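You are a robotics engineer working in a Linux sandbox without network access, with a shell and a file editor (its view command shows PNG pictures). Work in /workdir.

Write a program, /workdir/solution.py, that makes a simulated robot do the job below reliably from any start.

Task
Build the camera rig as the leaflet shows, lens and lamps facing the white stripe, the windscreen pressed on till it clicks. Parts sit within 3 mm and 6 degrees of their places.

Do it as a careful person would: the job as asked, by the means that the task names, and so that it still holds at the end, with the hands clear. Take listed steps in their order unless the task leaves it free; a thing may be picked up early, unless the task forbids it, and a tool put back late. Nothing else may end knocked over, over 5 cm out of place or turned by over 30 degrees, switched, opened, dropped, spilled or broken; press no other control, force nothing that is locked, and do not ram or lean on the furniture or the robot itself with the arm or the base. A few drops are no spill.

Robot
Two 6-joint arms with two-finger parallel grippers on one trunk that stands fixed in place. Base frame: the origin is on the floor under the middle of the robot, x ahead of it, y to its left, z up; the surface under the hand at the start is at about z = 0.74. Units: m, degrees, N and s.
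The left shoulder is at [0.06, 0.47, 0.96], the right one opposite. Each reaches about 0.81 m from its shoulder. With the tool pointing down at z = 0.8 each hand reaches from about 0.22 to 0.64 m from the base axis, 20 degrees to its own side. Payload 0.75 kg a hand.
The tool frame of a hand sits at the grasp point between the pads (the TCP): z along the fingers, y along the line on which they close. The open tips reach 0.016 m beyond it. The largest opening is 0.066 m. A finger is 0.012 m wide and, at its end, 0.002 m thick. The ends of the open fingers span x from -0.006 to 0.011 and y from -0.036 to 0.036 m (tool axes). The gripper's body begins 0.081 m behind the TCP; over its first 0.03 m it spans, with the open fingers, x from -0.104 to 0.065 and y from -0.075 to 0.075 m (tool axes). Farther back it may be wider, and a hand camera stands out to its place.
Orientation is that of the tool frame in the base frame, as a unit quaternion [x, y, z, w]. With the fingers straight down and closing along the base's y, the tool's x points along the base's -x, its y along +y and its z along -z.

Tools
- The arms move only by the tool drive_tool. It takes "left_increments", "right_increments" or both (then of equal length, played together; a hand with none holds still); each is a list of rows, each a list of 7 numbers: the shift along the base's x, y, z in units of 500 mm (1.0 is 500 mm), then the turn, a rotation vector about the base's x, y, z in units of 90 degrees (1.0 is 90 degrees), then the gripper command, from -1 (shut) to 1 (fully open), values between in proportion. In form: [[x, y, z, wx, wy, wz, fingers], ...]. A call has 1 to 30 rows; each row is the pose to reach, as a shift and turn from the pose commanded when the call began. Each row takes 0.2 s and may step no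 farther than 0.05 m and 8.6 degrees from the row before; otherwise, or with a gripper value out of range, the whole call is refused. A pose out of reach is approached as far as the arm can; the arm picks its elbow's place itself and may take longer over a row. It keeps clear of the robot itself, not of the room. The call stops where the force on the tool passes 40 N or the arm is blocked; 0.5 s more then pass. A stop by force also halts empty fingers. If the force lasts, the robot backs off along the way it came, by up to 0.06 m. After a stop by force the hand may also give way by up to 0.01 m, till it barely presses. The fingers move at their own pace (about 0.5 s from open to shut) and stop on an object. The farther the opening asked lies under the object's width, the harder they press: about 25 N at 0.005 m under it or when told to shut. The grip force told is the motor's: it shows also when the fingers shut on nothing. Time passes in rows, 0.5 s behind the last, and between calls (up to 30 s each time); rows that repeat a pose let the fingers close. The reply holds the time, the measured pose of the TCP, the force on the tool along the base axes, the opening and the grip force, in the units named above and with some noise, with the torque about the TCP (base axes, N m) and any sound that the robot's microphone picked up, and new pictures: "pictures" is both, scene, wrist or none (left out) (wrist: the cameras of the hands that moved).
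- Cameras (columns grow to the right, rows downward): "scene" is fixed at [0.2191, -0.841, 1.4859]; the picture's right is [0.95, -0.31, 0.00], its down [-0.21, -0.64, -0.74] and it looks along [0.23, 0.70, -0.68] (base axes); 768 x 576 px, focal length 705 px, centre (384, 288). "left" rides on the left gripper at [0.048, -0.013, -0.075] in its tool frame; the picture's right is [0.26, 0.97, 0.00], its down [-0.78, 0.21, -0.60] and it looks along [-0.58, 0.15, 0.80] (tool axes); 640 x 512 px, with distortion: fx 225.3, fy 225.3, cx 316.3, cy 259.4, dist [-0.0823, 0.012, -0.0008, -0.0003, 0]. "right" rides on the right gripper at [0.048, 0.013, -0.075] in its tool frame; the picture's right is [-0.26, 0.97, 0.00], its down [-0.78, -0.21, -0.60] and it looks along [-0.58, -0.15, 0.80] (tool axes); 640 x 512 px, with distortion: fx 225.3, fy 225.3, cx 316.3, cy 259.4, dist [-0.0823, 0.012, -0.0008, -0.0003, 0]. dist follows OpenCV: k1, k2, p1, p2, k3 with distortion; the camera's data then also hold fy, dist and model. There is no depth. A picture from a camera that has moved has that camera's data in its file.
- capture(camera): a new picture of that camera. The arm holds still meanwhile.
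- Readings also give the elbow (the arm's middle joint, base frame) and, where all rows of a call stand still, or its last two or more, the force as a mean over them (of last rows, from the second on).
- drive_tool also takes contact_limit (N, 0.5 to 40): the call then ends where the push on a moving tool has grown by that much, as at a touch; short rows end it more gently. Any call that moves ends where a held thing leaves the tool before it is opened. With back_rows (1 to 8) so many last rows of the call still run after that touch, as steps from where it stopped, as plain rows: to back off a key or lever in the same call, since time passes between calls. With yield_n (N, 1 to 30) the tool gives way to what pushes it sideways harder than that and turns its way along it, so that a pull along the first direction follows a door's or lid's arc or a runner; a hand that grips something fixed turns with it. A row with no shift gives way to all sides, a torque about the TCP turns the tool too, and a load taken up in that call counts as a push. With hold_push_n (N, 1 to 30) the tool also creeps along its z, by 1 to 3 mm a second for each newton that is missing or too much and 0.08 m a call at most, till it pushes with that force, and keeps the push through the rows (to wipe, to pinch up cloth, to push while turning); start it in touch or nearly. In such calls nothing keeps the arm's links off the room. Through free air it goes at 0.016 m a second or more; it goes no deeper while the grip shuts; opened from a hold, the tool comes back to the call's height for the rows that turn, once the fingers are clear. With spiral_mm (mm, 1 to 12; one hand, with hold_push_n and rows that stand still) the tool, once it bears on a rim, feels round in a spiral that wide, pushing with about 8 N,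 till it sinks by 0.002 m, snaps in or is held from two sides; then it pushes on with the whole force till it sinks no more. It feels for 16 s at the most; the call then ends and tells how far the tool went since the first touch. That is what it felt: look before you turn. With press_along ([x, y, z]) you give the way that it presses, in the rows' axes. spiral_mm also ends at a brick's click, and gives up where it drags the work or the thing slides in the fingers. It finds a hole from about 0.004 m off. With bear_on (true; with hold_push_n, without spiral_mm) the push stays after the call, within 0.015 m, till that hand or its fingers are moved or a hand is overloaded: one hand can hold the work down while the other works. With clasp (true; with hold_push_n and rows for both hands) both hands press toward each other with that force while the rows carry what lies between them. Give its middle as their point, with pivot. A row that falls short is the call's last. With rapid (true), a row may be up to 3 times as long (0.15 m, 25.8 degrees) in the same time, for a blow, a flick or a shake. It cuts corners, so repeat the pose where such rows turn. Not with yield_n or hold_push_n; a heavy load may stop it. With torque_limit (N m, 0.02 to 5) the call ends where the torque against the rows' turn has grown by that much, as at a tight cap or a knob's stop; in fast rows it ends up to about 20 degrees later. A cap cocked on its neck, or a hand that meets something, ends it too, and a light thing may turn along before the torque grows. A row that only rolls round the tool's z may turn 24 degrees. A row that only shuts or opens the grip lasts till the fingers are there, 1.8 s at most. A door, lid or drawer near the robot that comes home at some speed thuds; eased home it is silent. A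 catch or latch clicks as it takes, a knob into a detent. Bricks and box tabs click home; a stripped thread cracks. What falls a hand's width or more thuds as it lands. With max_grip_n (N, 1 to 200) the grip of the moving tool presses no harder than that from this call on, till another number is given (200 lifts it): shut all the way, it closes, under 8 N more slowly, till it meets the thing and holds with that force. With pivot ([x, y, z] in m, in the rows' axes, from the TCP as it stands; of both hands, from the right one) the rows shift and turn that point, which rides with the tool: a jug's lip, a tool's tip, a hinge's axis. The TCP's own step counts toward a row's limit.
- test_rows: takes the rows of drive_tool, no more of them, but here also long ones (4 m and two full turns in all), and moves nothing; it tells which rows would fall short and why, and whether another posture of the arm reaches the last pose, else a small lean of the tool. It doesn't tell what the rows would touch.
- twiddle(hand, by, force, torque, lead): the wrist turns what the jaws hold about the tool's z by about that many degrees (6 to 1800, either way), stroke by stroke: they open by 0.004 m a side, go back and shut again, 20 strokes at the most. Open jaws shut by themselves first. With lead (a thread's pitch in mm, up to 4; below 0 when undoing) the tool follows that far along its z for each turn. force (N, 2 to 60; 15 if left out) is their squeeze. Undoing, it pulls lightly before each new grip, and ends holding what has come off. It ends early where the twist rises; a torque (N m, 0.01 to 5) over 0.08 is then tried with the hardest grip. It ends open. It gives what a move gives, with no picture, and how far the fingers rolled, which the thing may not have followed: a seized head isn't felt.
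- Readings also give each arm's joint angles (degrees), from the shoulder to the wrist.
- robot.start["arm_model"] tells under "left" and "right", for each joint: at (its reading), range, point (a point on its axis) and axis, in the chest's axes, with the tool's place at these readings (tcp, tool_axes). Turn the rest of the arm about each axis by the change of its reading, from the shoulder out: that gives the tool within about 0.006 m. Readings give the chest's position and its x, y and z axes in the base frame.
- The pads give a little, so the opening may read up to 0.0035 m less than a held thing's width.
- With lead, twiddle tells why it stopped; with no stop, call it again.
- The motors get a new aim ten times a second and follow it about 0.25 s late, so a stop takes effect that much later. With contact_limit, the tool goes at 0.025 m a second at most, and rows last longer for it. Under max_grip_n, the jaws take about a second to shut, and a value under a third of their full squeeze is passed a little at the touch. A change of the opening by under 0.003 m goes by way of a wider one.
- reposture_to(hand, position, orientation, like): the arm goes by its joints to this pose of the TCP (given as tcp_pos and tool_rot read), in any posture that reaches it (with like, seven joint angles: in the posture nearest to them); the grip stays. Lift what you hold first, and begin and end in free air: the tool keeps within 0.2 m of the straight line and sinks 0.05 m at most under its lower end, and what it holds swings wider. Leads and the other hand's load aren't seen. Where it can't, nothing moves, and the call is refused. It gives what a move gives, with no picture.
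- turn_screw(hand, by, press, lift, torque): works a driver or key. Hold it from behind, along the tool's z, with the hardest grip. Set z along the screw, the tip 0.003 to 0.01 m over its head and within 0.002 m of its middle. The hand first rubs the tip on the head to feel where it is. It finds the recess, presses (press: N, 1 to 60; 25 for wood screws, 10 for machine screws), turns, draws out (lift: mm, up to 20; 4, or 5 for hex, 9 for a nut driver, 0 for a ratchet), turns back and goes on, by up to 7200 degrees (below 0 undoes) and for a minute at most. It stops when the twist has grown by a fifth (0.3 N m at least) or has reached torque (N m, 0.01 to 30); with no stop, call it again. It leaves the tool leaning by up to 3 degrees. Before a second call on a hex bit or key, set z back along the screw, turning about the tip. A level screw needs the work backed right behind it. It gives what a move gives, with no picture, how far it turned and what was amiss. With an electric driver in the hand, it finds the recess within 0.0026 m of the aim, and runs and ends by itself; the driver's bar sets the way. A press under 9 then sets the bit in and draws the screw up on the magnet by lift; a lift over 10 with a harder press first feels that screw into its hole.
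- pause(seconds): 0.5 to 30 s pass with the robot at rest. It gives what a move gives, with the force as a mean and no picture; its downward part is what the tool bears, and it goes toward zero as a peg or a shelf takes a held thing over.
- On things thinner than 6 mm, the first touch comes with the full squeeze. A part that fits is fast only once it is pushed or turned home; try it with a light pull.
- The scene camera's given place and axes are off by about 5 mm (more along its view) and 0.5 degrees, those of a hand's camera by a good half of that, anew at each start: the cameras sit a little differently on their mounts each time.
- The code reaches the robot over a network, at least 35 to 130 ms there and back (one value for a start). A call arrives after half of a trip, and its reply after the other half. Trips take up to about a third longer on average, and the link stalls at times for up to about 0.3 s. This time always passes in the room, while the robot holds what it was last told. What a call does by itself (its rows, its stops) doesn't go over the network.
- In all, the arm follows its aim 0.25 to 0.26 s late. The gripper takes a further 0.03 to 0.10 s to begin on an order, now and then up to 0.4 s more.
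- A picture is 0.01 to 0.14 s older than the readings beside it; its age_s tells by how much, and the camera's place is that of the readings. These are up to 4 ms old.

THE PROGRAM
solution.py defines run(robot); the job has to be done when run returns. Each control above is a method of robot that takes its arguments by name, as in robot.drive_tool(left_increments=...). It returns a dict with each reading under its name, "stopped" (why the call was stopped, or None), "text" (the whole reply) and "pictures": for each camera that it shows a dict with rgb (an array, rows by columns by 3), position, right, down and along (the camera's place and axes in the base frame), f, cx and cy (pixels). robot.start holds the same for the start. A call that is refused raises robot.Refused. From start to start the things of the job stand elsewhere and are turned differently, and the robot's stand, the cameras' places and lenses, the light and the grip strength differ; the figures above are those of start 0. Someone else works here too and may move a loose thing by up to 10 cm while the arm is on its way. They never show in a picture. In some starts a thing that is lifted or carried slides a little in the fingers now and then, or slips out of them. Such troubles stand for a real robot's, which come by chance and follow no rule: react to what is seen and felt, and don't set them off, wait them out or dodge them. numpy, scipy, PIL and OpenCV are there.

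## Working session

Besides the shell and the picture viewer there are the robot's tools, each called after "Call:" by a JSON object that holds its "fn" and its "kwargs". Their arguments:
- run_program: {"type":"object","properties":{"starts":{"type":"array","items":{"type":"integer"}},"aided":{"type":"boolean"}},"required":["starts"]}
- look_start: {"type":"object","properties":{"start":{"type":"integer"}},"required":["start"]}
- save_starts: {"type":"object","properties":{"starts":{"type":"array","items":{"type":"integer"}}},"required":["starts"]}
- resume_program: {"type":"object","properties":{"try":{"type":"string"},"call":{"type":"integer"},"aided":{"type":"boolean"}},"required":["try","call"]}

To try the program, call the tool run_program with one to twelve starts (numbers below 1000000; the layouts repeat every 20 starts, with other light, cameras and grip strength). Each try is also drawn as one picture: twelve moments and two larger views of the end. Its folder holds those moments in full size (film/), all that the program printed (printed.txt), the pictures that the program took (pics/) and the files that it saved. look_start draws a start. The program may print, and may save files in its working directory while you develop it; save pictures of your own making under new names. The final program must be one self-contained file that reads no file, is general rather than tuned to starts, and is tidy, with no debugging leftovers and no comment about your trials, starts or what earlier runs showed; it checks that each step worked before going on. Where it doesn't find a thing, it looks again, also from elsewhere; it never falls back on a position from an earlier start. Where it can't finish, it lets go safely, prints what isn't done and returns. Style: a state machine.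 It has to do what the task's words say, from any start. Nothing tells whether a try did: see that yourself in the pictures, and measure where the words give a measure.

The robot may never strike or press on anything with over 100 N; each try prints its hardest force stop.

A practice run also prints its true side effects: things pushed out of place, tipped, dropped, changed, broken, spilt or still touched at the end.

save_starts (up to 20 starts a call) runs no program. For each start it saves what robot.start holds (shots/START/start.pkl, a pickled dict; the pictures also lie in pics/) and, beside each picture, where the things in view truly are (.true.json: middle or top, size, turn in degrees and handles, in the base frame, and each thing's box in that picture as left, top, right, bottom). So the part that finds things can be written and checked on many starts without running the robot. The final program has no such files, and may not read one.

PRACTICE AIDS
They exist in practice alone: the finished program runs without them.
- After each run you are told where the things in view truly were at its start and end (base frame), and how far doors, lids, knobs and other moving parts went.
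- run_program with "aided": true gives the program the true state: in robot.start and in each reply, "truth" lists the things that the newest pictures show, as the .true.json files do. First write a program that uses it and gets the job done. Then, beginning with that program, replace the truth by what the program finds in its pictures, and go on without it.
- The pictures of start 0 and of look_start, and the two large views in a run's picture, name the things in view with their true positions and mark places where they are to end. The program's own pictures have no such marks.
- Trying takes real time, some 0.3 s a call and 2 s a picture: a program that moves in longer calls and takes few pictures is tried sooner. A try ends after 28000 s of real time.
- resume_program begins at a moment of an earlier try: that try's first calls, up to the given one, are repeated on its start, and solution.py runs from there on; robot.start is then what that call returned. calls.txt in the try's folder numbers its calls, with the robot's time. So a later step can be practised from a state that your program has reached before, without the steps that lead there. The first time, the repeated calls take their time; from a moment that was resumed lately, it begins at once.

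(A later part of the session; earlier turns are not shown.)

Call:
{"fn": "run_program", "kwargs": {"starts": [122,124,126,127,128,130,131,135,137,121,125,133], "aided": true}}

```text
start 122: the program ran to its end; ended at 418 s after 159 calls; force stops 0; side effects: none; picture: runs/018_start122/film.png
truly, at the start (base frame, m): rig base middle [0.528, -0.049, 0.751], turned -88.0 degrees; camera riser middle [0.584, 0.226, 0.758], turned -116.0 degrees; video camera middle [0.346, -0.079, 0.773], turned 159.0 degrees; blue battery middle [0.367, 0.007, 0.764], turned 26.0 degrees; memory drive middle [0.345, -0.243, 0.768], turned -104.0 degrees; microphone holder middle [0.574, -0.4, 0.757], turned 26.0 degrees; pencil microphone middle [0.665, 0.148, 0.772], turned -84.0 degrees; shutter remote middle [0.581, -0.336, 0.768], turned -66.0 degrees; lamp pole middle [0.407, 0.137, 0.788], turned -85.0 degrees; panel lamp middle [0.52, 0.187, 0.777], turned -87.0 degrees; amber filter middle [0.397, 0.227, 0.781], turned -85.0 degrees; blue battery middle [0.346, 0.338, 0.764], turned 17.0 degrees; lamp pole middle [0.411, -0.268, 0.788], turned -104.0 degrees; panel lamp middle [0.704, -0.415, 0.777], turned -8.0 degrees; amber filter middle [0.39, -0.356, 0.781], turned -104.0 degrees; blue battery middle [0.665, -0.298, 0.764], turned -56.0 degrees
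truly, at the end (base frame, m): rig base middle [0.528, -0.049, 0.751], turned -88.0 degrees; camera riser middle [0.528, -0.048, 0.772], turned -87.0 degrees; video camera middle [0.513, -0.049, 0.813], turned -86.0 degrees; blue battery middle [0.367, 0.007, 0.764], turned 26.0 degrees; memory drive middle [0.344, -0.244, 0.768], turned -104.0 degrees; microphone holder middle [0.574, -0.4, 0.757], turned 26.0 degrees; pencil microphone middle [0.665, 0.148, 0.772], turned -84.0 degrees; shutter remote middle [0.581, -0.336, 0.768], turned -66.0 degrees; lamp pole middle [0.523, 0.086, 0.788], turned 2.0 degrees; panel lamp middle [0.523, 0.086, 0.853], turned -88.0 degrees; amber filter middle [0.397, 0.227, 0.781], turned -85.0 degrees; lamp pole middle [0.533, -0.184, 0.788], turned -178.0 degrees; panel lamp middle [0.533, -0.184, 0.853], turned -88.0 degrees; amber filter middle [0.39, -0.357, 0.781], turned -104.0 degrees; blue battery middle [0.665, -0.298, 0.764], turned -56.0 degrees; green windscreen middle [0.426, -0.509, 0.76], turned 15.0 degrees
right pole: the part isn't in its place
right lamp: the part lies the other way round
Not done: remote, drive, camera battery, holder, microphone, windscree
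clock 418 calls 159 real 873 cpu 121 mem 296 {'riser': 1, 'camera': 2, 'right pole': 1, 'left lamp': 2, 'right lamp': 4}

start 124: the program ran to its end; ended at 595 s after 196 calls; force stops 0; side effects: none; picture: runs/018_start124/film.png
truly, at the start (base frame, m): rig base middle [0.446, -0.052, 0.751], turned -93.0 degrees; camera riser middle [0.308, 0.082, 0.758], turned -11.0 degrees; video camera middle [0.289, -0.134, 0.773], turned -99.0 degrees; blue battery middle [0.271, -0.005, 0.764], turned -103.0 degrees; memory drive middle [0.352, -0.275, 0.768], turned -91.0 degrees; microphone holder middle [0.584, -0.146, 0.757], turned -112.0 degrees; pencil microphone middle [0.424, 0.457, 0.772], turned 62.0 degrees; shutter remote middle [0.514, -0.352, 0.768], turned 153.0 degrees; lamp pole middle [0.439, 0.218, 0.788], turned -92.0 degrees; panel lamp middle [0.584, 0.004, 0.777], turned -87.0 degrees; amber filter middle [0.441, 0.308, 0.781], turned -92.0 degrees; blue battery middle [0.522, 0.218, 0.764], turned -1.0 degrees; lamp pole middle [0.422, -0.285, 0.788], turned -91.0 degrees; panel lamp middle [0.703, -0.267, 0.777], turned 152.0 degrees; amber filter middle [0.421, -0.375, 0.781], turned -91.0 degrees; blue battery middle [0.287, -0.462, 0.764], turned 79.0 degrees
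truly, at the end (base frame, m): rig base middle [0.446, -0.052, 0.751], turned -93.0 degrees; camera riser middle [0.445, -0.053, 0.772], turned -93.0 degrees; video camera middle [0.43, -0.052, 0.813], turned -93.0 degrees; blue battery middle [0.271, -0.005, 0.764], turned -103.0 degrees; memory drive middle [0.352, -0.275, 0.768], turned -91.0 degrees; microphone holder middle [0.611, -0.193, 0.754], turned 63.0 degrees; pencil microphone middle [0.424, 0.457, 0.772], turned 62.0 degrees; shutter remote middle [0.514, -0.352, 0.768], turned 153.0 degrees; lamp pole middle [0.452, 0.082, 0.788], turned -94.0 degrees; panel lamp middle [0.452, 0.082, 0.853], turned -94.0 degrees; amber filter middle [0.44, 0.309, 0.781], turned -92.0 degrees; blue battery middle [0.522, 0.218, 0.764], turned -1.0 degrees; lamp pole middle [0.439, -0.187, 0.788], turned -93.0 degrees; panel lamp middle [0.555, -0.167, 0.766], turned 134.0 degrees; amber filter middle [0.421, -0.375, 0.781], turned -91.0 degrees; blue battery middle [0.287, -0.462, 0.764], turned 79.0 degrees
camera: the fingers missed the part
camera: the part lies the other way round
right lamp: the part lies the other way round
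right lamp: no way to take the part
right lamp: no way to take the part
right lamp: no way to take the part
right lamp: no way to take the part
right lamp: the part lies the other way round
right lamp: no way to take the part
GIVEN UP right lamp
Not done: remote, drive, camera battery, holder, microphone, windscree
clock 594 calls 196 real 1121 cpu 189 mem 295 {'camera': 5, 'left lamp': 3, 'right lamp': 16}

start 126: the program ran to its end; ended at 442 s after 184 calls; force stops 0; side effects: none; picture: runs/018_start126/film.png
truly, at the start (base frame, m): rig base middle [0.506, 0.005, 0.751], turned -83.0 degrees; camera riser middle [0.341, 0.121, 0.758], turned 59.0 degrees; video camera middle [0.308, -0.045, 0.773], turned -159.0 degrees; blue battery middle [0.514, 0.449, 0.764], turned 176.0 degrees; memory drive middle [0.286, -0.209, 0.768], turned -97.0 degrees; microphone holder middle [0.238, -0.141, 0.757], turned 7.0 degrees; pencil microphone middle [0.254, 0.157, 0.772], turned -80.0 degrees; shutter remote middle [0.702, -0.293, 0.768], turned -142.0 degrees; lamp pole middle [0.395, 0.246, 0.788], turned -86.0 degrees; panel lamp middle [0.564, 0.288, 0.777], turned 162.0 degrees; amber filter middle [0.387, 0.335, 0.781], turned -86.0 degrees; blue battery middle [0.464, 0.334, 0.764], turned -27.0 degrees; lamp pole middle [0.355, -0.225, 0.788], turned -97.0 degrees; panel lamp middle [0.467, -0.282, 0.777], turned -5.0 degrees; amber filter middle [0.345, -0.314, 0.781], turned -97.0 degrees; blue battery middle [0.481, -0.342, 0.764], turned -61.0 degrees
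truly, at the end (base frame, m): rig base middle [0.506, 0.005, 0.751], turned -83.0 degrees; camera riser middle [0.506, 0.005, 0.772], turned 97.0 degrees; video camera middle [0.491, 0.003, 0.813], turned -83.0 degrees; blue battery middle [0.514, 0.449, 0.764], turned 176.0 degrees; memory drive middle [0.286, -0.209, 0.768], turned -97.0 degrees; microphone holder middle [0.238, -0.141, 0.757], turned 7.0 degrees; pencil microphone middle [0.254, 0.157, 0.772], turned -80.0 degrees; shutter remote middle [0.702, -0.293, 0.768], turned -142.0 degrees; lamp pole middle [0.49, 0.14, 0.788], turned -83.0 degrees; panel lamp middle [0.522, -0.129, 0.853], turned -83.0 degrees; amber filter middle [0.387, 0.335, 0.781], turned -86.0 degrees; blue battery middle [0.464, 0.334, 0.764], turned -27.0 degrees; lamp pole middle [0.522, -0.129, 0.788], turned -173.0 degrees; panel lamp middle [0.49, 0.139, 0.853], turned -83.0 degrees; amber filter middle [0.345, -0.314, 0.781], turned -97.0 degrees; blue battery middle [0.481, -0.342, 0.764], turned -61.0 degrees
Not done: remote, drive, camera battery, holder, microphone, windscree
clock 442 calls 184 real 883 cpu 108 mem 299 {'riser': 1, 'camera': 2, 'left lamp': 3, 'right lamp': 4}

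start 127: the program ran to its end; ended at 566 s after 203 calls; force stops 0; side effects: none; picture: runs/018_start127/film.png
truly, at the start (base frame, m): rig base middle [0.47, 0.05, 0.751], turned -90.0 degrees; camera riser middle [0.255, 0.04, 0.758], turned 101.0 degrees; video camera middle [0.341, 0.157, 0.773], turned -73.0 degrees; blue battery middle [0.572, 0.321, 0.764], turned 64.0 degrees; memory drive middle [0.264, -0.063, 0.768], turned -92.0 degrees; microphone holder middle [0.332, -0.272, 0.757], turned 123.0 degrees; pencil microphone middle [0.548, 0.265, 0.772], turned 24.0 degrees; shutter remote middle [0.538, -0.366, 0.768], turned 41.0 degrees; lamp pole middle [0.357, 0.314, 0.788], turned -82.0 degrees; panel lamp middle [0.622, 0.208, 0.777], turned 75.0 degrees; amber filter middle [0.343, 0.403, 0.781], turned -82.0 degrees; blue battery middle [0.523, 0.343, 0.764], turned -127.0 degrees; lamp pole middle [0.334, -0.074, 0.788], turned -92.0 degrees; panel lamp middle [0.599, 0.043, 0.777], turned -161.0 degrees; amber filter middle [0.332, -0.164, 0.781], turned -92.0 degrees; blue battery middle [0.373, -0.326, 0.764], turned -99.0 degrees
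truly, at the end (base frame, m): rig base middle [0.47, 0.05, 0.751], turned -90.0 degrees; camera riser middle [0.47, 0.05, 0.772], turned 90.0 degrees; video camera middle [0.455, 0.049, 0.813], turned -90.0 degrees; blue battery middle [0.572, 0.321, 0.764], turned 64.0 degrees; memory drive middle [0.264, -0.063, 0.768], turned -92.0 degrees; microphone holder middle [0.332, -0.272, 0.757], turned 123.0 degrees; pencil microphone middle [0.548, 0.265, 0.772], turned 24.0 degrees; shutter remote middle [0.538, -0.366, 0.768], turned 41.0 degrees; lamp pole middle [0.47, 0.185, 0.788], turned -90.0 degrees; panel lamp middle [0.47, 0.185, 0.853], turned -90.0 degrees; amber filter middle [0.343, 0.403, 0.781], turned -82.0 degrees; blue battery middle [0.523, 0.343, 0.764], turned -127.0 degrees; lamp pole middle [0.47, -0.085, 0.788], turned -180.0 degrees; panel lamp middle [0.47, -0.085, 0.853], turned -90.0 degrees; amber filter middle [0.332, -0.164, 0.781], turned -92.0 degrees; blue battery middle [0.373, -0.326, 0.764], turned -99.0 degrees
camera: the fingers missed the part
Not done: remote, drive, camera battery, holder, microphone, windscree
clock 565 calls 203 real 1056 cpu 157 mem 305 {'riser': 2, 'camera': 5, 'left lamp': 2, 'right lamp': 2}

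start 128: the program ran to its end; ended at 512 s after 222 calls; force stops 0; side effects: none; picture: runs/018_start128/film.png
truly, at the start (base frame, m): rig base middle [0.47, 0.15, 0.751], turned -90.0 degrees; camera riser middle [0.309, 0.219, 0.758], turned -110.0 degrees; video camera middle [0.315, 0.064, 0.773], turned 30.0 degrees; blue battery middle [0.351, 0.326, 0.764], turned -67.0 degrees; memory drive middle [0.305, -0.114, 0.768], turned -103.0 degrees; microphone holder middle [0.425, -0.314, 0.757], turned -164.0 degrees; pencil microphone middle [0.508, 0.472, 0.772], turned -76.0 degrees; shutter remote middle [0.709, -0.199, 0.768], turned 154.0 degrees; lamp pole middle [0.374, 0.402, 0.788], turned -89.0 degrees; panel lamp middle [0.583, 0.413, 0.777], turned 26.0 degrees; amber filter middle [0.371, 0.492, 0.781], turned -89.0 degrees; blue battery middle [0.235, 0.308, 0.764], turned 106.0 degrees; lamp pole middle [0.371, -0.138, 0.788], turned -103.0 degrees; panel lamp middle [0.585, -0.007, 0.777], turned -178.0 degrees; amber filter middle [0.352, -0.226, 0.781], turned -103.0 degrees; blue battery middle [0.253, -0.04, 0.764], turned -54.0 degrees
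truly, at the end (base frame, m): rig base middle [0.47, 0.15, 0.751], turned -90.0 degrees; camera riser middle [0.47, 0.15, 0.772], turned -90.0 degrees; video camera middle [0.456, 0.15, 0.813], turned -90.0 degrees; blue battery middle [0.351, 0.326, 0.764], turned -67.0 degrees; memory drive middle [0.305, -0.114, 0.768], turned -103.0 degrees; microphone holder middle [0.425, -0.314, 0.757], turned -164.0 degrees; pencil microphone middle [0.508, 0.472, 0.772], turned -76.0 degrees; shutter remote middle [0.447, -0.218, 0.747], turned 20.0 degrees; lamp pole middle [0.47, 0.285, 0.788], turned 0.0 degrees; panel lamp middle [0.47, 0.285, 0.853], turned -89.0 degrees; amber filter middle [0.371, 0.492, 0.781], turned -89.0 degrees; blue battery middle [0.235, 0.308, 0.764], turned 106.0 degrees; lamp pole middle [0.47, 0.015, 0.788], turned 1.0 degrees; panel lamp middle [0.47, 0.015, 0.853], turned -89.0 degrees; amber filter middle [0.352, -0.226, 0.781], turned -103.0 degrees; blue battery middle [0.253, -0.04, 0.764], turned -54.0 degrees
left lamp: the part has slipped out
right lamp: stopped in row 7 (right hand): the held thing left the too
Not done: remote, drive, camera battery, holder, microphone, windscree
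clock 512 calls 222 real 1037 cpu 126 mem 304 {'riser': 2, 'camera': 2, 'left lamp': 4, 'right lamp': 5}

start 130: the program ran to its end; ended at 458 s after 164 calls; force stops 0; side effects: none; picture: runs/018_start130/film.png
truly, at the start (base frame, m): rig base middle [0.52, 0.1, 0.751], turned -90.0 degrees; camera riser middle [0.405, 0.171, 0.758], turned -130.0 degrees; video camera middle [0.383, -0.007, 0.773], turned -65.0 degrees; blue battery middle [0.603, 0.381, 0.764], turned -69.0 degrees; memory drive middle [0.416, -0.154, 0.768], turned -102.0 degrees; microphone holder middle [0.317, -0.256, 0.757], turned -65.0 degrees; pencil microphone middle [0.331, 0.093, 0.772], turned -104.0 degrees; shutter remote middle [0.633, -0.281, 0.768], turned -115.0 degrees; lamp pole middle [0.479, 0.379, 0.788], turned -87.0 degrees; panel lamp middle [0.659, 0.213, 0.777], turned -98.0 degrees; amber filter middle [0.472, 0.469, 0.781], turned -87.0 degrees; blue battery middle [0.388, 0.275, 0.764], turned 118.0 degrees; lamp pole middle [0.483, -0.177, 0.788], turned -102.0 degrees; panel lamp middle [0.587, -0.145, 0.777], turned 99.0 degrees; amber filter middle [0.465, -0.265, 0.781], turned -102.0 degrees; blue battery middle [0.298, -0.185, 0.764], turned 61.0 degrees
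truly, at the end (base frame, m): rig base middle [0.52, 0.1, 0.751], turned -90.0 degrees; camera riser middle [0.52, 0.1, 0.772], turned -90.0 degrees; video camera middle [0.413, 0.098, 0.776], turned -59.0 degrees; blue battery middle [0.603, 0.381, 0.764], turned -69.0 degrees; memory drive middle [0.416, -0.154, 0.768], turned -102.0 degrees; microphone holder middle [0.317, -0.256, 0.757], turned -65.0 degrees; pencil microphone middle [0.331, 0.093, 0.772], turned -104.0 degrees; shutter remote middle [0.633, -0.281, 0.768], turned -115.0 degrees; lamp pole middle [0.52, 0.235, 0.788], turned -90.0 degrees; panel lamp middle [0.52, 0.235, 0.853], turned -90.0 degrees; amber filter middle [0.473, 0.469, 0.781], turned -86.0 degrees; lamp pole middle [0.52, -0.035, 0.788], turned -180.0 degrees; panel lamp middle [0.52, -0.035, 0.853], turned -89.0 degrees; amber filter middle [0.465, -0.265, 0.781], turned -102.0 degrees; blue battery middle [0.298, -0.185, 0.764], turned 61.0 degrees; green windscreen middle [0.351, 0.217, 0.76], turned 109.0 degrees
camera: no way to take the part
camera: no way to take the part
camera: no way to take the part
camera: no way to take the part
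camera: no way to take the part
camera: no way to take the part
camera: no way to take the part
GIVEN UP camera
right lamp: the part has slid in the fingers
Not done: remote, camera, drive, camera battery, holder, microphone, w
clock 458 calls 164 real 922 cpu 141 mem 298 {'riser': 2, 'camera': 16, 'left lamp': 2, 'right lamp': 4}

start 131: the program ran to its end; ended at 949 s after 297 calls; force stops 0; side effects: none; picture: runs/018_start131/film.png
truly, at the start (base frame, m): rig base middle [0.459, -0.049, 0.751], turned -90.0 degrees; camera riser middle [0.304, 0.031, 0.758], turned 96.0 degrees; video camera middle [0.281, -0.106, 0.773], turned -100.0 degrees; blue battery middle [0.347, 0.096, 0.764], turned -142.0 degrees; memory drive middle [0.341, -0.277, 0.768], turned -87.0 degrees; microphone holder middle [0.379, -0.464, 0.757], turned 169.0 degrees; pencil microphone middle [0.364, -0.053, 0.772], turned -18.0 degrees; shutter remote middle [0.537, -0.26, 0.768], turned 175.0 degrees; lamp pole middle [0.445, 0.239, 0.788], turned -90.0 degrees; panel lamp middle [0.577, 0.158, 0.777], turned -180.0 degrees; amber filter middle [0.445, 0.329, 0.781], turned -90.0 degrees; blue battery middle [0.262, 0.157, 0.764], turned -112.0 degrees; lamp pole middle [0.412, -0.281, 0.788], turned -87.0 degrees; panel lamp middle [0.504, -0.332, 0.777], turned 114.0 degrees; amber filter middle [0.417, -0.371, 0.781], turned -87.0 degrees; blue battery middle [0.355, -0.121, 0.764], turned 110.0 degrees
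truly, at the end (base frame, m): rig base middle [0.459, -0.049, 0.751], turned -90.0 degrees; camera riser middle [0.459, -0.049, 0.772], turned 90.0 degrees; video camera middle [0.444, -0.049, 0.813], turned -90.0 degrees; blue battery middle [0.347, 0.096, 0.764], turned -142.0 degrees; memory drive middle [0.341, -0.277, 0.768], turned -87.0 degrees; microphone holder middle [0.379, -0.464, 0.757], turned 169.0 degrees; shutter remote middle [0.549, -0.23, 0.747], turned 161.0 degrees; lamp pole middle [0.458, 0.086, 0.788], turned -180.0 degrees; panel lamp middle [0.458, 0.086, 0.853], turned -90.0 degrees; amber filter middle [0.445, 0.329, 0.781], turned -90.0 degrees; blue battery middle [0.262, 0.157, 0.764], turned -112.0 degrees; lamp pole middle [0.46, -0.184, 0.788], turned -89.0 degrees; panel lamp middle [0.46, -0.184, 0.853], turned -89.0 degrees; amber filter middle [0.416, -0.371, 0.781], turned -87.0 degrees; blue battery middle [0.267, -0.115, 0.747], turned 134.0 degrees; green windscreen middle [0.289, -0.5, 0.76], turned -157.0 degrees
camera: no way to take the part
Not done: remote, drive, camera battery, holder, microphone, windscree
clock 949 calls 297 real 1766 cpu 293 mem 304 {'camera': 8, 'left lamp': 5, 'right lamp': 6, None: 1}

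start 135: the program ran to its end; ended at 520 s after 207 calls; force stops 0; side effects: none; picture: runs/018_start135/film.png
truly, at the start (base frame, m): rig base middle [0.42, 0.1, 0.751], turned -90.0 degrees; camera riser middle [0.236, 0.25, 0.758], turned -76.0 degrees; video camera middle [0.25, 0.085, 0.773], turned -43.0 degrees; blue battery middle [0.303, 0.233, 0.764], turned 32.0 degrees; memory drive middle [0.224, -0.116, 0.768], turned -94.0 degrees; microphone holder middle [0.314, -0.042, 0.757], turned 15.0 degrees; pencil microphone middle [0.592, 0.278, 0.772], turned 169.0 degrees; shutter remote middle [0.446, -0.16, 0.768], turned 166.0 degrees; lamp pole middle [0.394, 0.362, 0.788], turned -116.0 degrees; panel lamp middle [0.552, 0.344, 0.777], turned 9.0 degrees; amber filter middle [0.432, 0.443, 0.781], turned -116.0 degrees; blue battery middle [0.243, 0.327, 0.764], turned 99.0 degrees; lamp pole middle [0.293, -0.129, 0.788], turned -94.0 degrees; panel lamp middle [0.366, -0.326, 0.777], turned -95.0 degrees; amber filter middle [0.288, -0.219, 0.781], turned -94.0 degrees; blue battery middle [0.367, -0.21, 0.764], turned 146.0 degrees
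truly, at the end (base frame, m): rig base middle [0.42, 0.1, 0.751], turned -90.0 degrees; video camera middle [0.405, 0.101, 0.813], turned -92.0 degrees; blue battery middle [0.303, 0.233, 0.764], turned 32.0 degrees; memory drive middle [0.225, -0.116, 0.768], turned -94.0 degrees; microphone holder middle [0.318, -0.063, 0.757], turned -83.0 degrees; pencil microphone middle [0.592, 0.278, 0.772], turned 169.0 degrees; shutter remote middle [0.451, -0.162, 0.768], turned 166.0 degrees; lamp pole middle [0.42, 0.235, 0.788], turned -90.0 degrees; panel lamp middle [0.42, -0.035, 0.853], turned -89.0 degrees; amber filter middle [0.431, 0.443, 0.781], turned -116.0 degrees; blue battery middle [0.243, 0.327, 0.764], turned 99.0 degrees; lamp pole middle [0.42, -0.035, 0.788], turned -89.0 degrees; panel lamp middle [0.42, 0.235, 0.853], turned -90.0 degrees; amber filter middle [0.288, -0.219, 0.781], turned -94.0 degrees; blue battery middle [0.367, -0.21, 0.764], turned 146.0 degrees; green windscreen middle [0.543, -0.153, 0.76], turned -129.0 degrees
camera: the part lies the other way round
Not done: remote, drive, camera battery, holder, microphone, windscree
clock 520 calls 207 real 1040 cpu 139 mem 295 {'camera': 3, 'left lamp': 3, 'right lamp': 7}

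start 137: the program ran to its end; ended at 594 s after 210 calls; force stops 0; side effects: none; picture: runs/018_start137/film.png
truly, at the start (base frame, m): rig base middle [0.47, -0.05, 0.751], turned -90.0 degrees; camera riser middle [0.58, 0.223, 0.758], turned 143.0 degrees; video camera middle [0.337, -0.023, 0.773], turned -86.0 degrees; blue battery middle [0.275, 0.134, 0.764], turned 95.0 degrees; memory drive middle [0.345, -0.283, 0.768], turned -87.0 degrees; microphone holder middle [0.302, -0.206, 0.757], turned -52.0 degrees; pencil microphone middle [0.256, -0.006, 0.772], turned -177.0 degrees; shutter remote middle [0.576, -0.322, 0.768], turned 34.0 degrees; lamp pole middle [0.386, 0.225, 0.788], turned -105.0 degrees; amber filter middle [0.407, 0.312, 0.781], turned -105.0 degrees; blue battery middle [0.241, 0.254, 0.764], turned -171.0 degrees; lamp pole middle [0.416, -0.288, 0.788], turned -87.0 degrees; panel lamp middle [0.308, -0.49, 0.777], turned -7.0 degrees; amber filter middle [0.421, -0.378, 0.781], turned -87.0 degrees; blue battery middle [0.544, -0.276, 0.764], turned 150.0 degrees; green windscreen middle [0.491, -0.373, 0.76], turned 157.0 degrees
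truly, at the end (base frame, m): rig base middle [0.47, -0.05, 0.751], turned -90.0 degrees; camera riser middle [0.47, -0.05, 0.772], turned 90.0 degrees; video camera middle [0.386, -0.05, 0.776], turned -66.0 degrees; blue battery middle [0.275, 0.134, 0.764], turned 95.0 degrees; memory drive middle [0.345, -0.283, 0.768], turned -87.0 degrees; microphone holder middle [0.302, -0.206, 0.757], turned -52.0 degrees; pencil microphone middle [0.256, -0.006, 0.772], turned -177.0 degrees; shutter remote middle [0.576, -0.322, 0.768], turned 34.0 degrees; lamp pole middle [0.47, 0.085, 0.788], turned -90.0 degrees; panel lamp middle [0.47, 0.085, 0.853], turned -89.0 degrees; amber filter middle [0.407, 0.312, 0.781], turned -105.0 degrees; blue battery middle [0.241, 0.254, 0.764], turned -171.0 degrees; lamp pole middle [0.47, -0.185, 0.788], turned -90.0 degrees; panel lamp middle [0.47, -0.185, 0.853], turned -89.0 degrees; amber filter middle [0.421, -0.378, 0.781], turned -87.0 degrees; blue battery middle [0.574, -0.246, 0.747], turned 131.0 degrees
camera: no way to take the part
camera: no way to take the part
camera: no way to take the part
camera: no way to take the part
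camera: no way to take the part
camera: no way to take the part
camera: no way to take the part
GIVEN UP camera
right lamp: stopped in row 8 (right hand): the held thing left the too
right lamp: the part has slid in the fingers
Not done: remote, camera, drive, camera battery, holder, microphone, w
clock 594 calls 210 real 1098 cpu 169 mem 295 {'camera': 16, 'left lamp': 5, 'right lamp': 8, None: 1}

start 121: the program ran to its end; ended at 461 s after 195 calls; force stops 0; side effects: none; picture: runs/018_start121/film.png
truly, at the start (base frame, m): rig base middle [0.529, -0.022, 0.751], turned 95.0 degrees; camera riser middle [0.299, 0.099, 0.758], turned -165.0 degrees; video camera middle [0.344, -0.01, 0.773], turned -94.0 degrees; blue battery middle [0.257, 0.438, 0.764], turned -39.0 degrees; memory drive middle [0.285, -0.154, 0.768], turned -91.0 degrees; microphone holder middle [0.373, 0.091, 0.757], turned -179.0 degrees; pencil microphone middle [0.428, 0.243, 0.772], turned 138.0 degrees; shutter remote middle [0.47, -0.409, 0.768], turned -15.0 degrees; lamp pole middle [0.395, 0.29, 0.788], turned -90.0 degrees; panel lamp middle [0.609, 0.404, 0.777], turned -80.0 degrees; amber filter middle [0.394, 0.38, 0.781], turned -90.0 degrees; blue battery middle [0.511, 0.297, 0.764], turned -87.0 degrees; lamp pole middle [0.355, -0.163, 0.788], turned -91.0 degrees; panel lamp middle [0.641, -0.347, 0.777], turned 41.0 degrees; amber filter middle [0.355, -0.253, 0.781], turned -91.0 degrees; blue battery middle [0.535, -0.341, 0.764], turned -138.0 degrees
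truly, at the end (base frame, m): rig base middle [0.529, -0.022, 0.751], turned 95.0 degrees; camera riser middle [0.529, -0.022, 0.772], turned -85.0 degrees; video camera middle [0.544, -0.021, 0.813], turned 96.0 degrees; blue battery middle [0.257, 0.438, 0.764], turned -39.0 degrees; memory drive middle [0.285, -0.154, 0.768], turned -91.0 degrees; microphone holder middle [0.373, 0.091, 0.757], turned -179.0 degrees; pencil microphone middle [0.428, 0.243, 0.772], turned 138.0 degrees; shutter remote middle [0.47, -0.409, 0.768], turned -15.0 degrees; lamp pole middle [0.518, 0.113, 0.788], turned 4.0 degrees; panel lamp middle [0.517, 0.113, 0.853], turned 94.0 degrees; amber filter middle [0.394, 0.38, 0.781], turned -90.0 degrees; blue battery middle [0.51, 0.297, 0.764], turned -88.0 degrees; lamp pole middle [0.541, -0.156, 0.788], turned -175.0 degrees; panel lamp middle [0.541, -0.157, 0.853], turned 95.0 degrees; amber filter middle [0.355, -0.253, 0.781], turned -91.0 degrees; blue battery middle [0.535, -0.341, 0.764], turned -138.0 degrees
camera: the part lies the other way round
right pole: the part isn't in its place
right lamp: the part lies the other way round
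Not done: remote, drive, camera battery, holder, microphone, windscree
clock 461 calls 195 real 900 cpu 117 mem 301 {'camera': 5, 'right pole': 1, 'left lamp': 2, 'right lamp': 4}

start 125: the program ran to its end; ended at 457 s after 196 calls; force stops 0; side effects: none; picture: runs/018_start125/film.png
truly, at the start (base frame, m): rig base middle [0.429, 0.051, 0.751], turned 90.0 degrees; camera riser middle [0.368, 0.386, 0.758], turned -86.0 degrees; video camera middle [0.254, 0.061, 0.773], turned -6.0 degrees; blue battery middle [0.445, 0.29, 0.764], turned -127.0 degrees; memory drive middle [0.271, -0.229, 0.768], turned -88.0 degrees; microphone holder middle [0.534, 0.125, 0.757], turned -45.0 degrees; pencil microphone middle [0.424, 0.412, 0.772], turned -52.0 degrees; shutter remote middle [0.43, -0.161, 0.768], turned 75.0 degrees; lamp pole middle [0.29, 0.273, 0.788], turned -88.0 degrees; panel lamp middle [0.558, 0.297, 0.777], turned -35.0 degrees; amber filter middle [0.285, 0.363, 0.781], turned -88.0 degrees; blue battery middle [0.215, 0.147, 0.764], turned -81.0 degrees; lamp pole middle [0.342, -0.235, 0.788], turned -88.0 degrees; panel lamp middle [0.542, -0.078, 0.777], turned -89.0 degrees; amber filter middle [0.346, -0.324, 0.781], turned -88.0 degrees; blue battery middle [0.259, -0.047, 0.764], turned -66.0 degrees
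truly, at the end (base frame, m): rig base middle [0.429, 0.051, 0.751], turned 90.0 degrees; camera riser middle [0.429, 0.051, 0.772], turned -90.0 degrees; video camera middle [0.445, 0.051, 0.813], turned 89.0 degrees; blue battery middle [0.445, 0.29, 0.764], turned -127.0 degrees; memory drive middle [0.271, -0.229, 0.768], turned -88.0 degrees; microphone holder middle [0.534, 0.125, 0.757], turned -45.0 degrees; pencil microphone middle [0.424, 0.412, 0.772], turned -52.0 degrees; shutter remote middle [0.43, -0.161, 0.768], turned 75.0 degrees; lamp pole middle [0.429, 0.186, 0.788], turned -180.0 degrees; panel lamp middle [0.428, -0.084, 0.853], turned 90.0 degrees; amber filter middle [0.285, 0.363, 0.781], turned -88.0 degrees; blue battery middle [0.215, 0.147, 0.764], turned -81.0 degrees; lamp pole middle [0.429, -0.084, 0.788], turned 0.0 degrees; panel lamp middle [0.429, 0.186, 0.853], turned 90.0 degrees; amber filter middle [0.346, -0.324, 0.781], turned -88.0 degrees; blue battery middle [0.259, -0.047, 0.764], turned -66.0 degrees
camera: the part lies the other way round
right pole: the part isn't in its place
right pole: the part isn't in its place
left lamp: the part lies the other way round
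Not done: remote, drive, camera battery, holder, microphone, windscree
clock 457 calls 196 real 906 cpu 113 mem 298 {'camera': 3, 'right pole': 2, 'left lamp': 4, 'right lamp': 2}

start 133: the program ran to its end; ended at 675 s after 233 calls; force stops 0; side effects: none; picture: runs/018_start133/film.png
truly, at the start (base frame, m): rig base middle [0.478, 0.038, 0.751], turned 87.0 degrees; camera riser middle [0.605, 0.292, 0.758], turned -54.0 degrees; video camera middle [0.291, 0.025, 0.773], turned -176.0 degrees; blue battery middle [0.244, 0.128, 0.764], turned -178.0 degrees; memory drive middle [0.384, -0.22, 0.768], turned -91.0 degrees; microphone holder middle [0.255, -0.097, 0.757], turned -141.0 degrees; pencil microphone middle [0.606, 0.119, 0.772], turned -117.0 degrees; shutter remote middle [0.524, -0.258, 0.768], turned -177.0 degrees; lamp pole middle [0.386, 0.345, 0.788], turned -72.0 degrees; panel lamp middle [0.464, 0.321, 0.777], turned 80.0 degrees; amber filter middle [0.357, 0.43, 0.781], turned -72.0 degrees; blue battery middle [0.357, 0.193, 0.764], turned 125.0 degrees; lamp pole middle [0.454, -0.23, 0.788], turned -91.0 degrees; panel lamp middle [0.592, -0.112, 0.777], turned -106.0 degrees; amber filter middle [0.453, -0.32, 0.781], turned -91.0 degrees; blue battery middle [0.515, -0.207, 0.764], turned 4.0 degrees
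truly, at the end (base frame, m): rig base middle [0.478, 0.038, 0.751], turned 87.0 degrees; camera riser middle [0.478, 0.038, 0.772], turned -93.0 degrees; video camera middle [0.493, 0.038, 0.813], turned 88.0 degrees; blue battery middle [0.244, 0.128, 0.764], turned -178.0 degrees; memory drive middle [0.383, -0.22, 0.768], turned -91.0 degrees; microphone holder middle [0.255, -0.097, 0.757], turned -141.0 degrees; pencil microphone middle [0.569, -0.008, 0.75], turned -131.0 degrees; shutter remote middle [0.524, -0.258, 0.768], turned -177.0 degrees; lamp pole middle [0.484, 0.173, 0.788], turned -3.0 degrees; panel lamp middle [0.585, 0.125, 0.758], turned 50.0 degrees; amber filter middle [0.357, 0.43, 0.781], turned -72.0 degrees; blue battery middle [0.357, 0.193, 0.764], turned 125.0 degrees; lamp pole middle [0.472, -0.097, 0.788], turned -2.0 degrees; panel lamp middle [0.472, -0.097, 0.853], turned 88.0 degrees; amber filter middle [0.453, -0.319, 0.781], turned -91.0 degrees; blue battery middle [0.515, -0.207, 0.764], turned 4.0 degrees
camera: the fingers missed the part
right pole: the part has slid in the fingers
right pole: the part has slid in the fingers
right lamp: no way to take the part
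right lamp: no way to take the part
right lamp: no way to take the part
right lamp: no way to take the part
right lamp: no way to take the part
right lamp: no way to take the part
right lamp: no way to take the part
GIVEN UP right lamp
Not done: remote, drive, camera battery, holder, microphone, windscree
clock 675 calls 233 real 1217 cpu 212 mem 304 {'camera': 4, 'right pole': 2, 'left lamp': 4, 'right lamp': 16}
```

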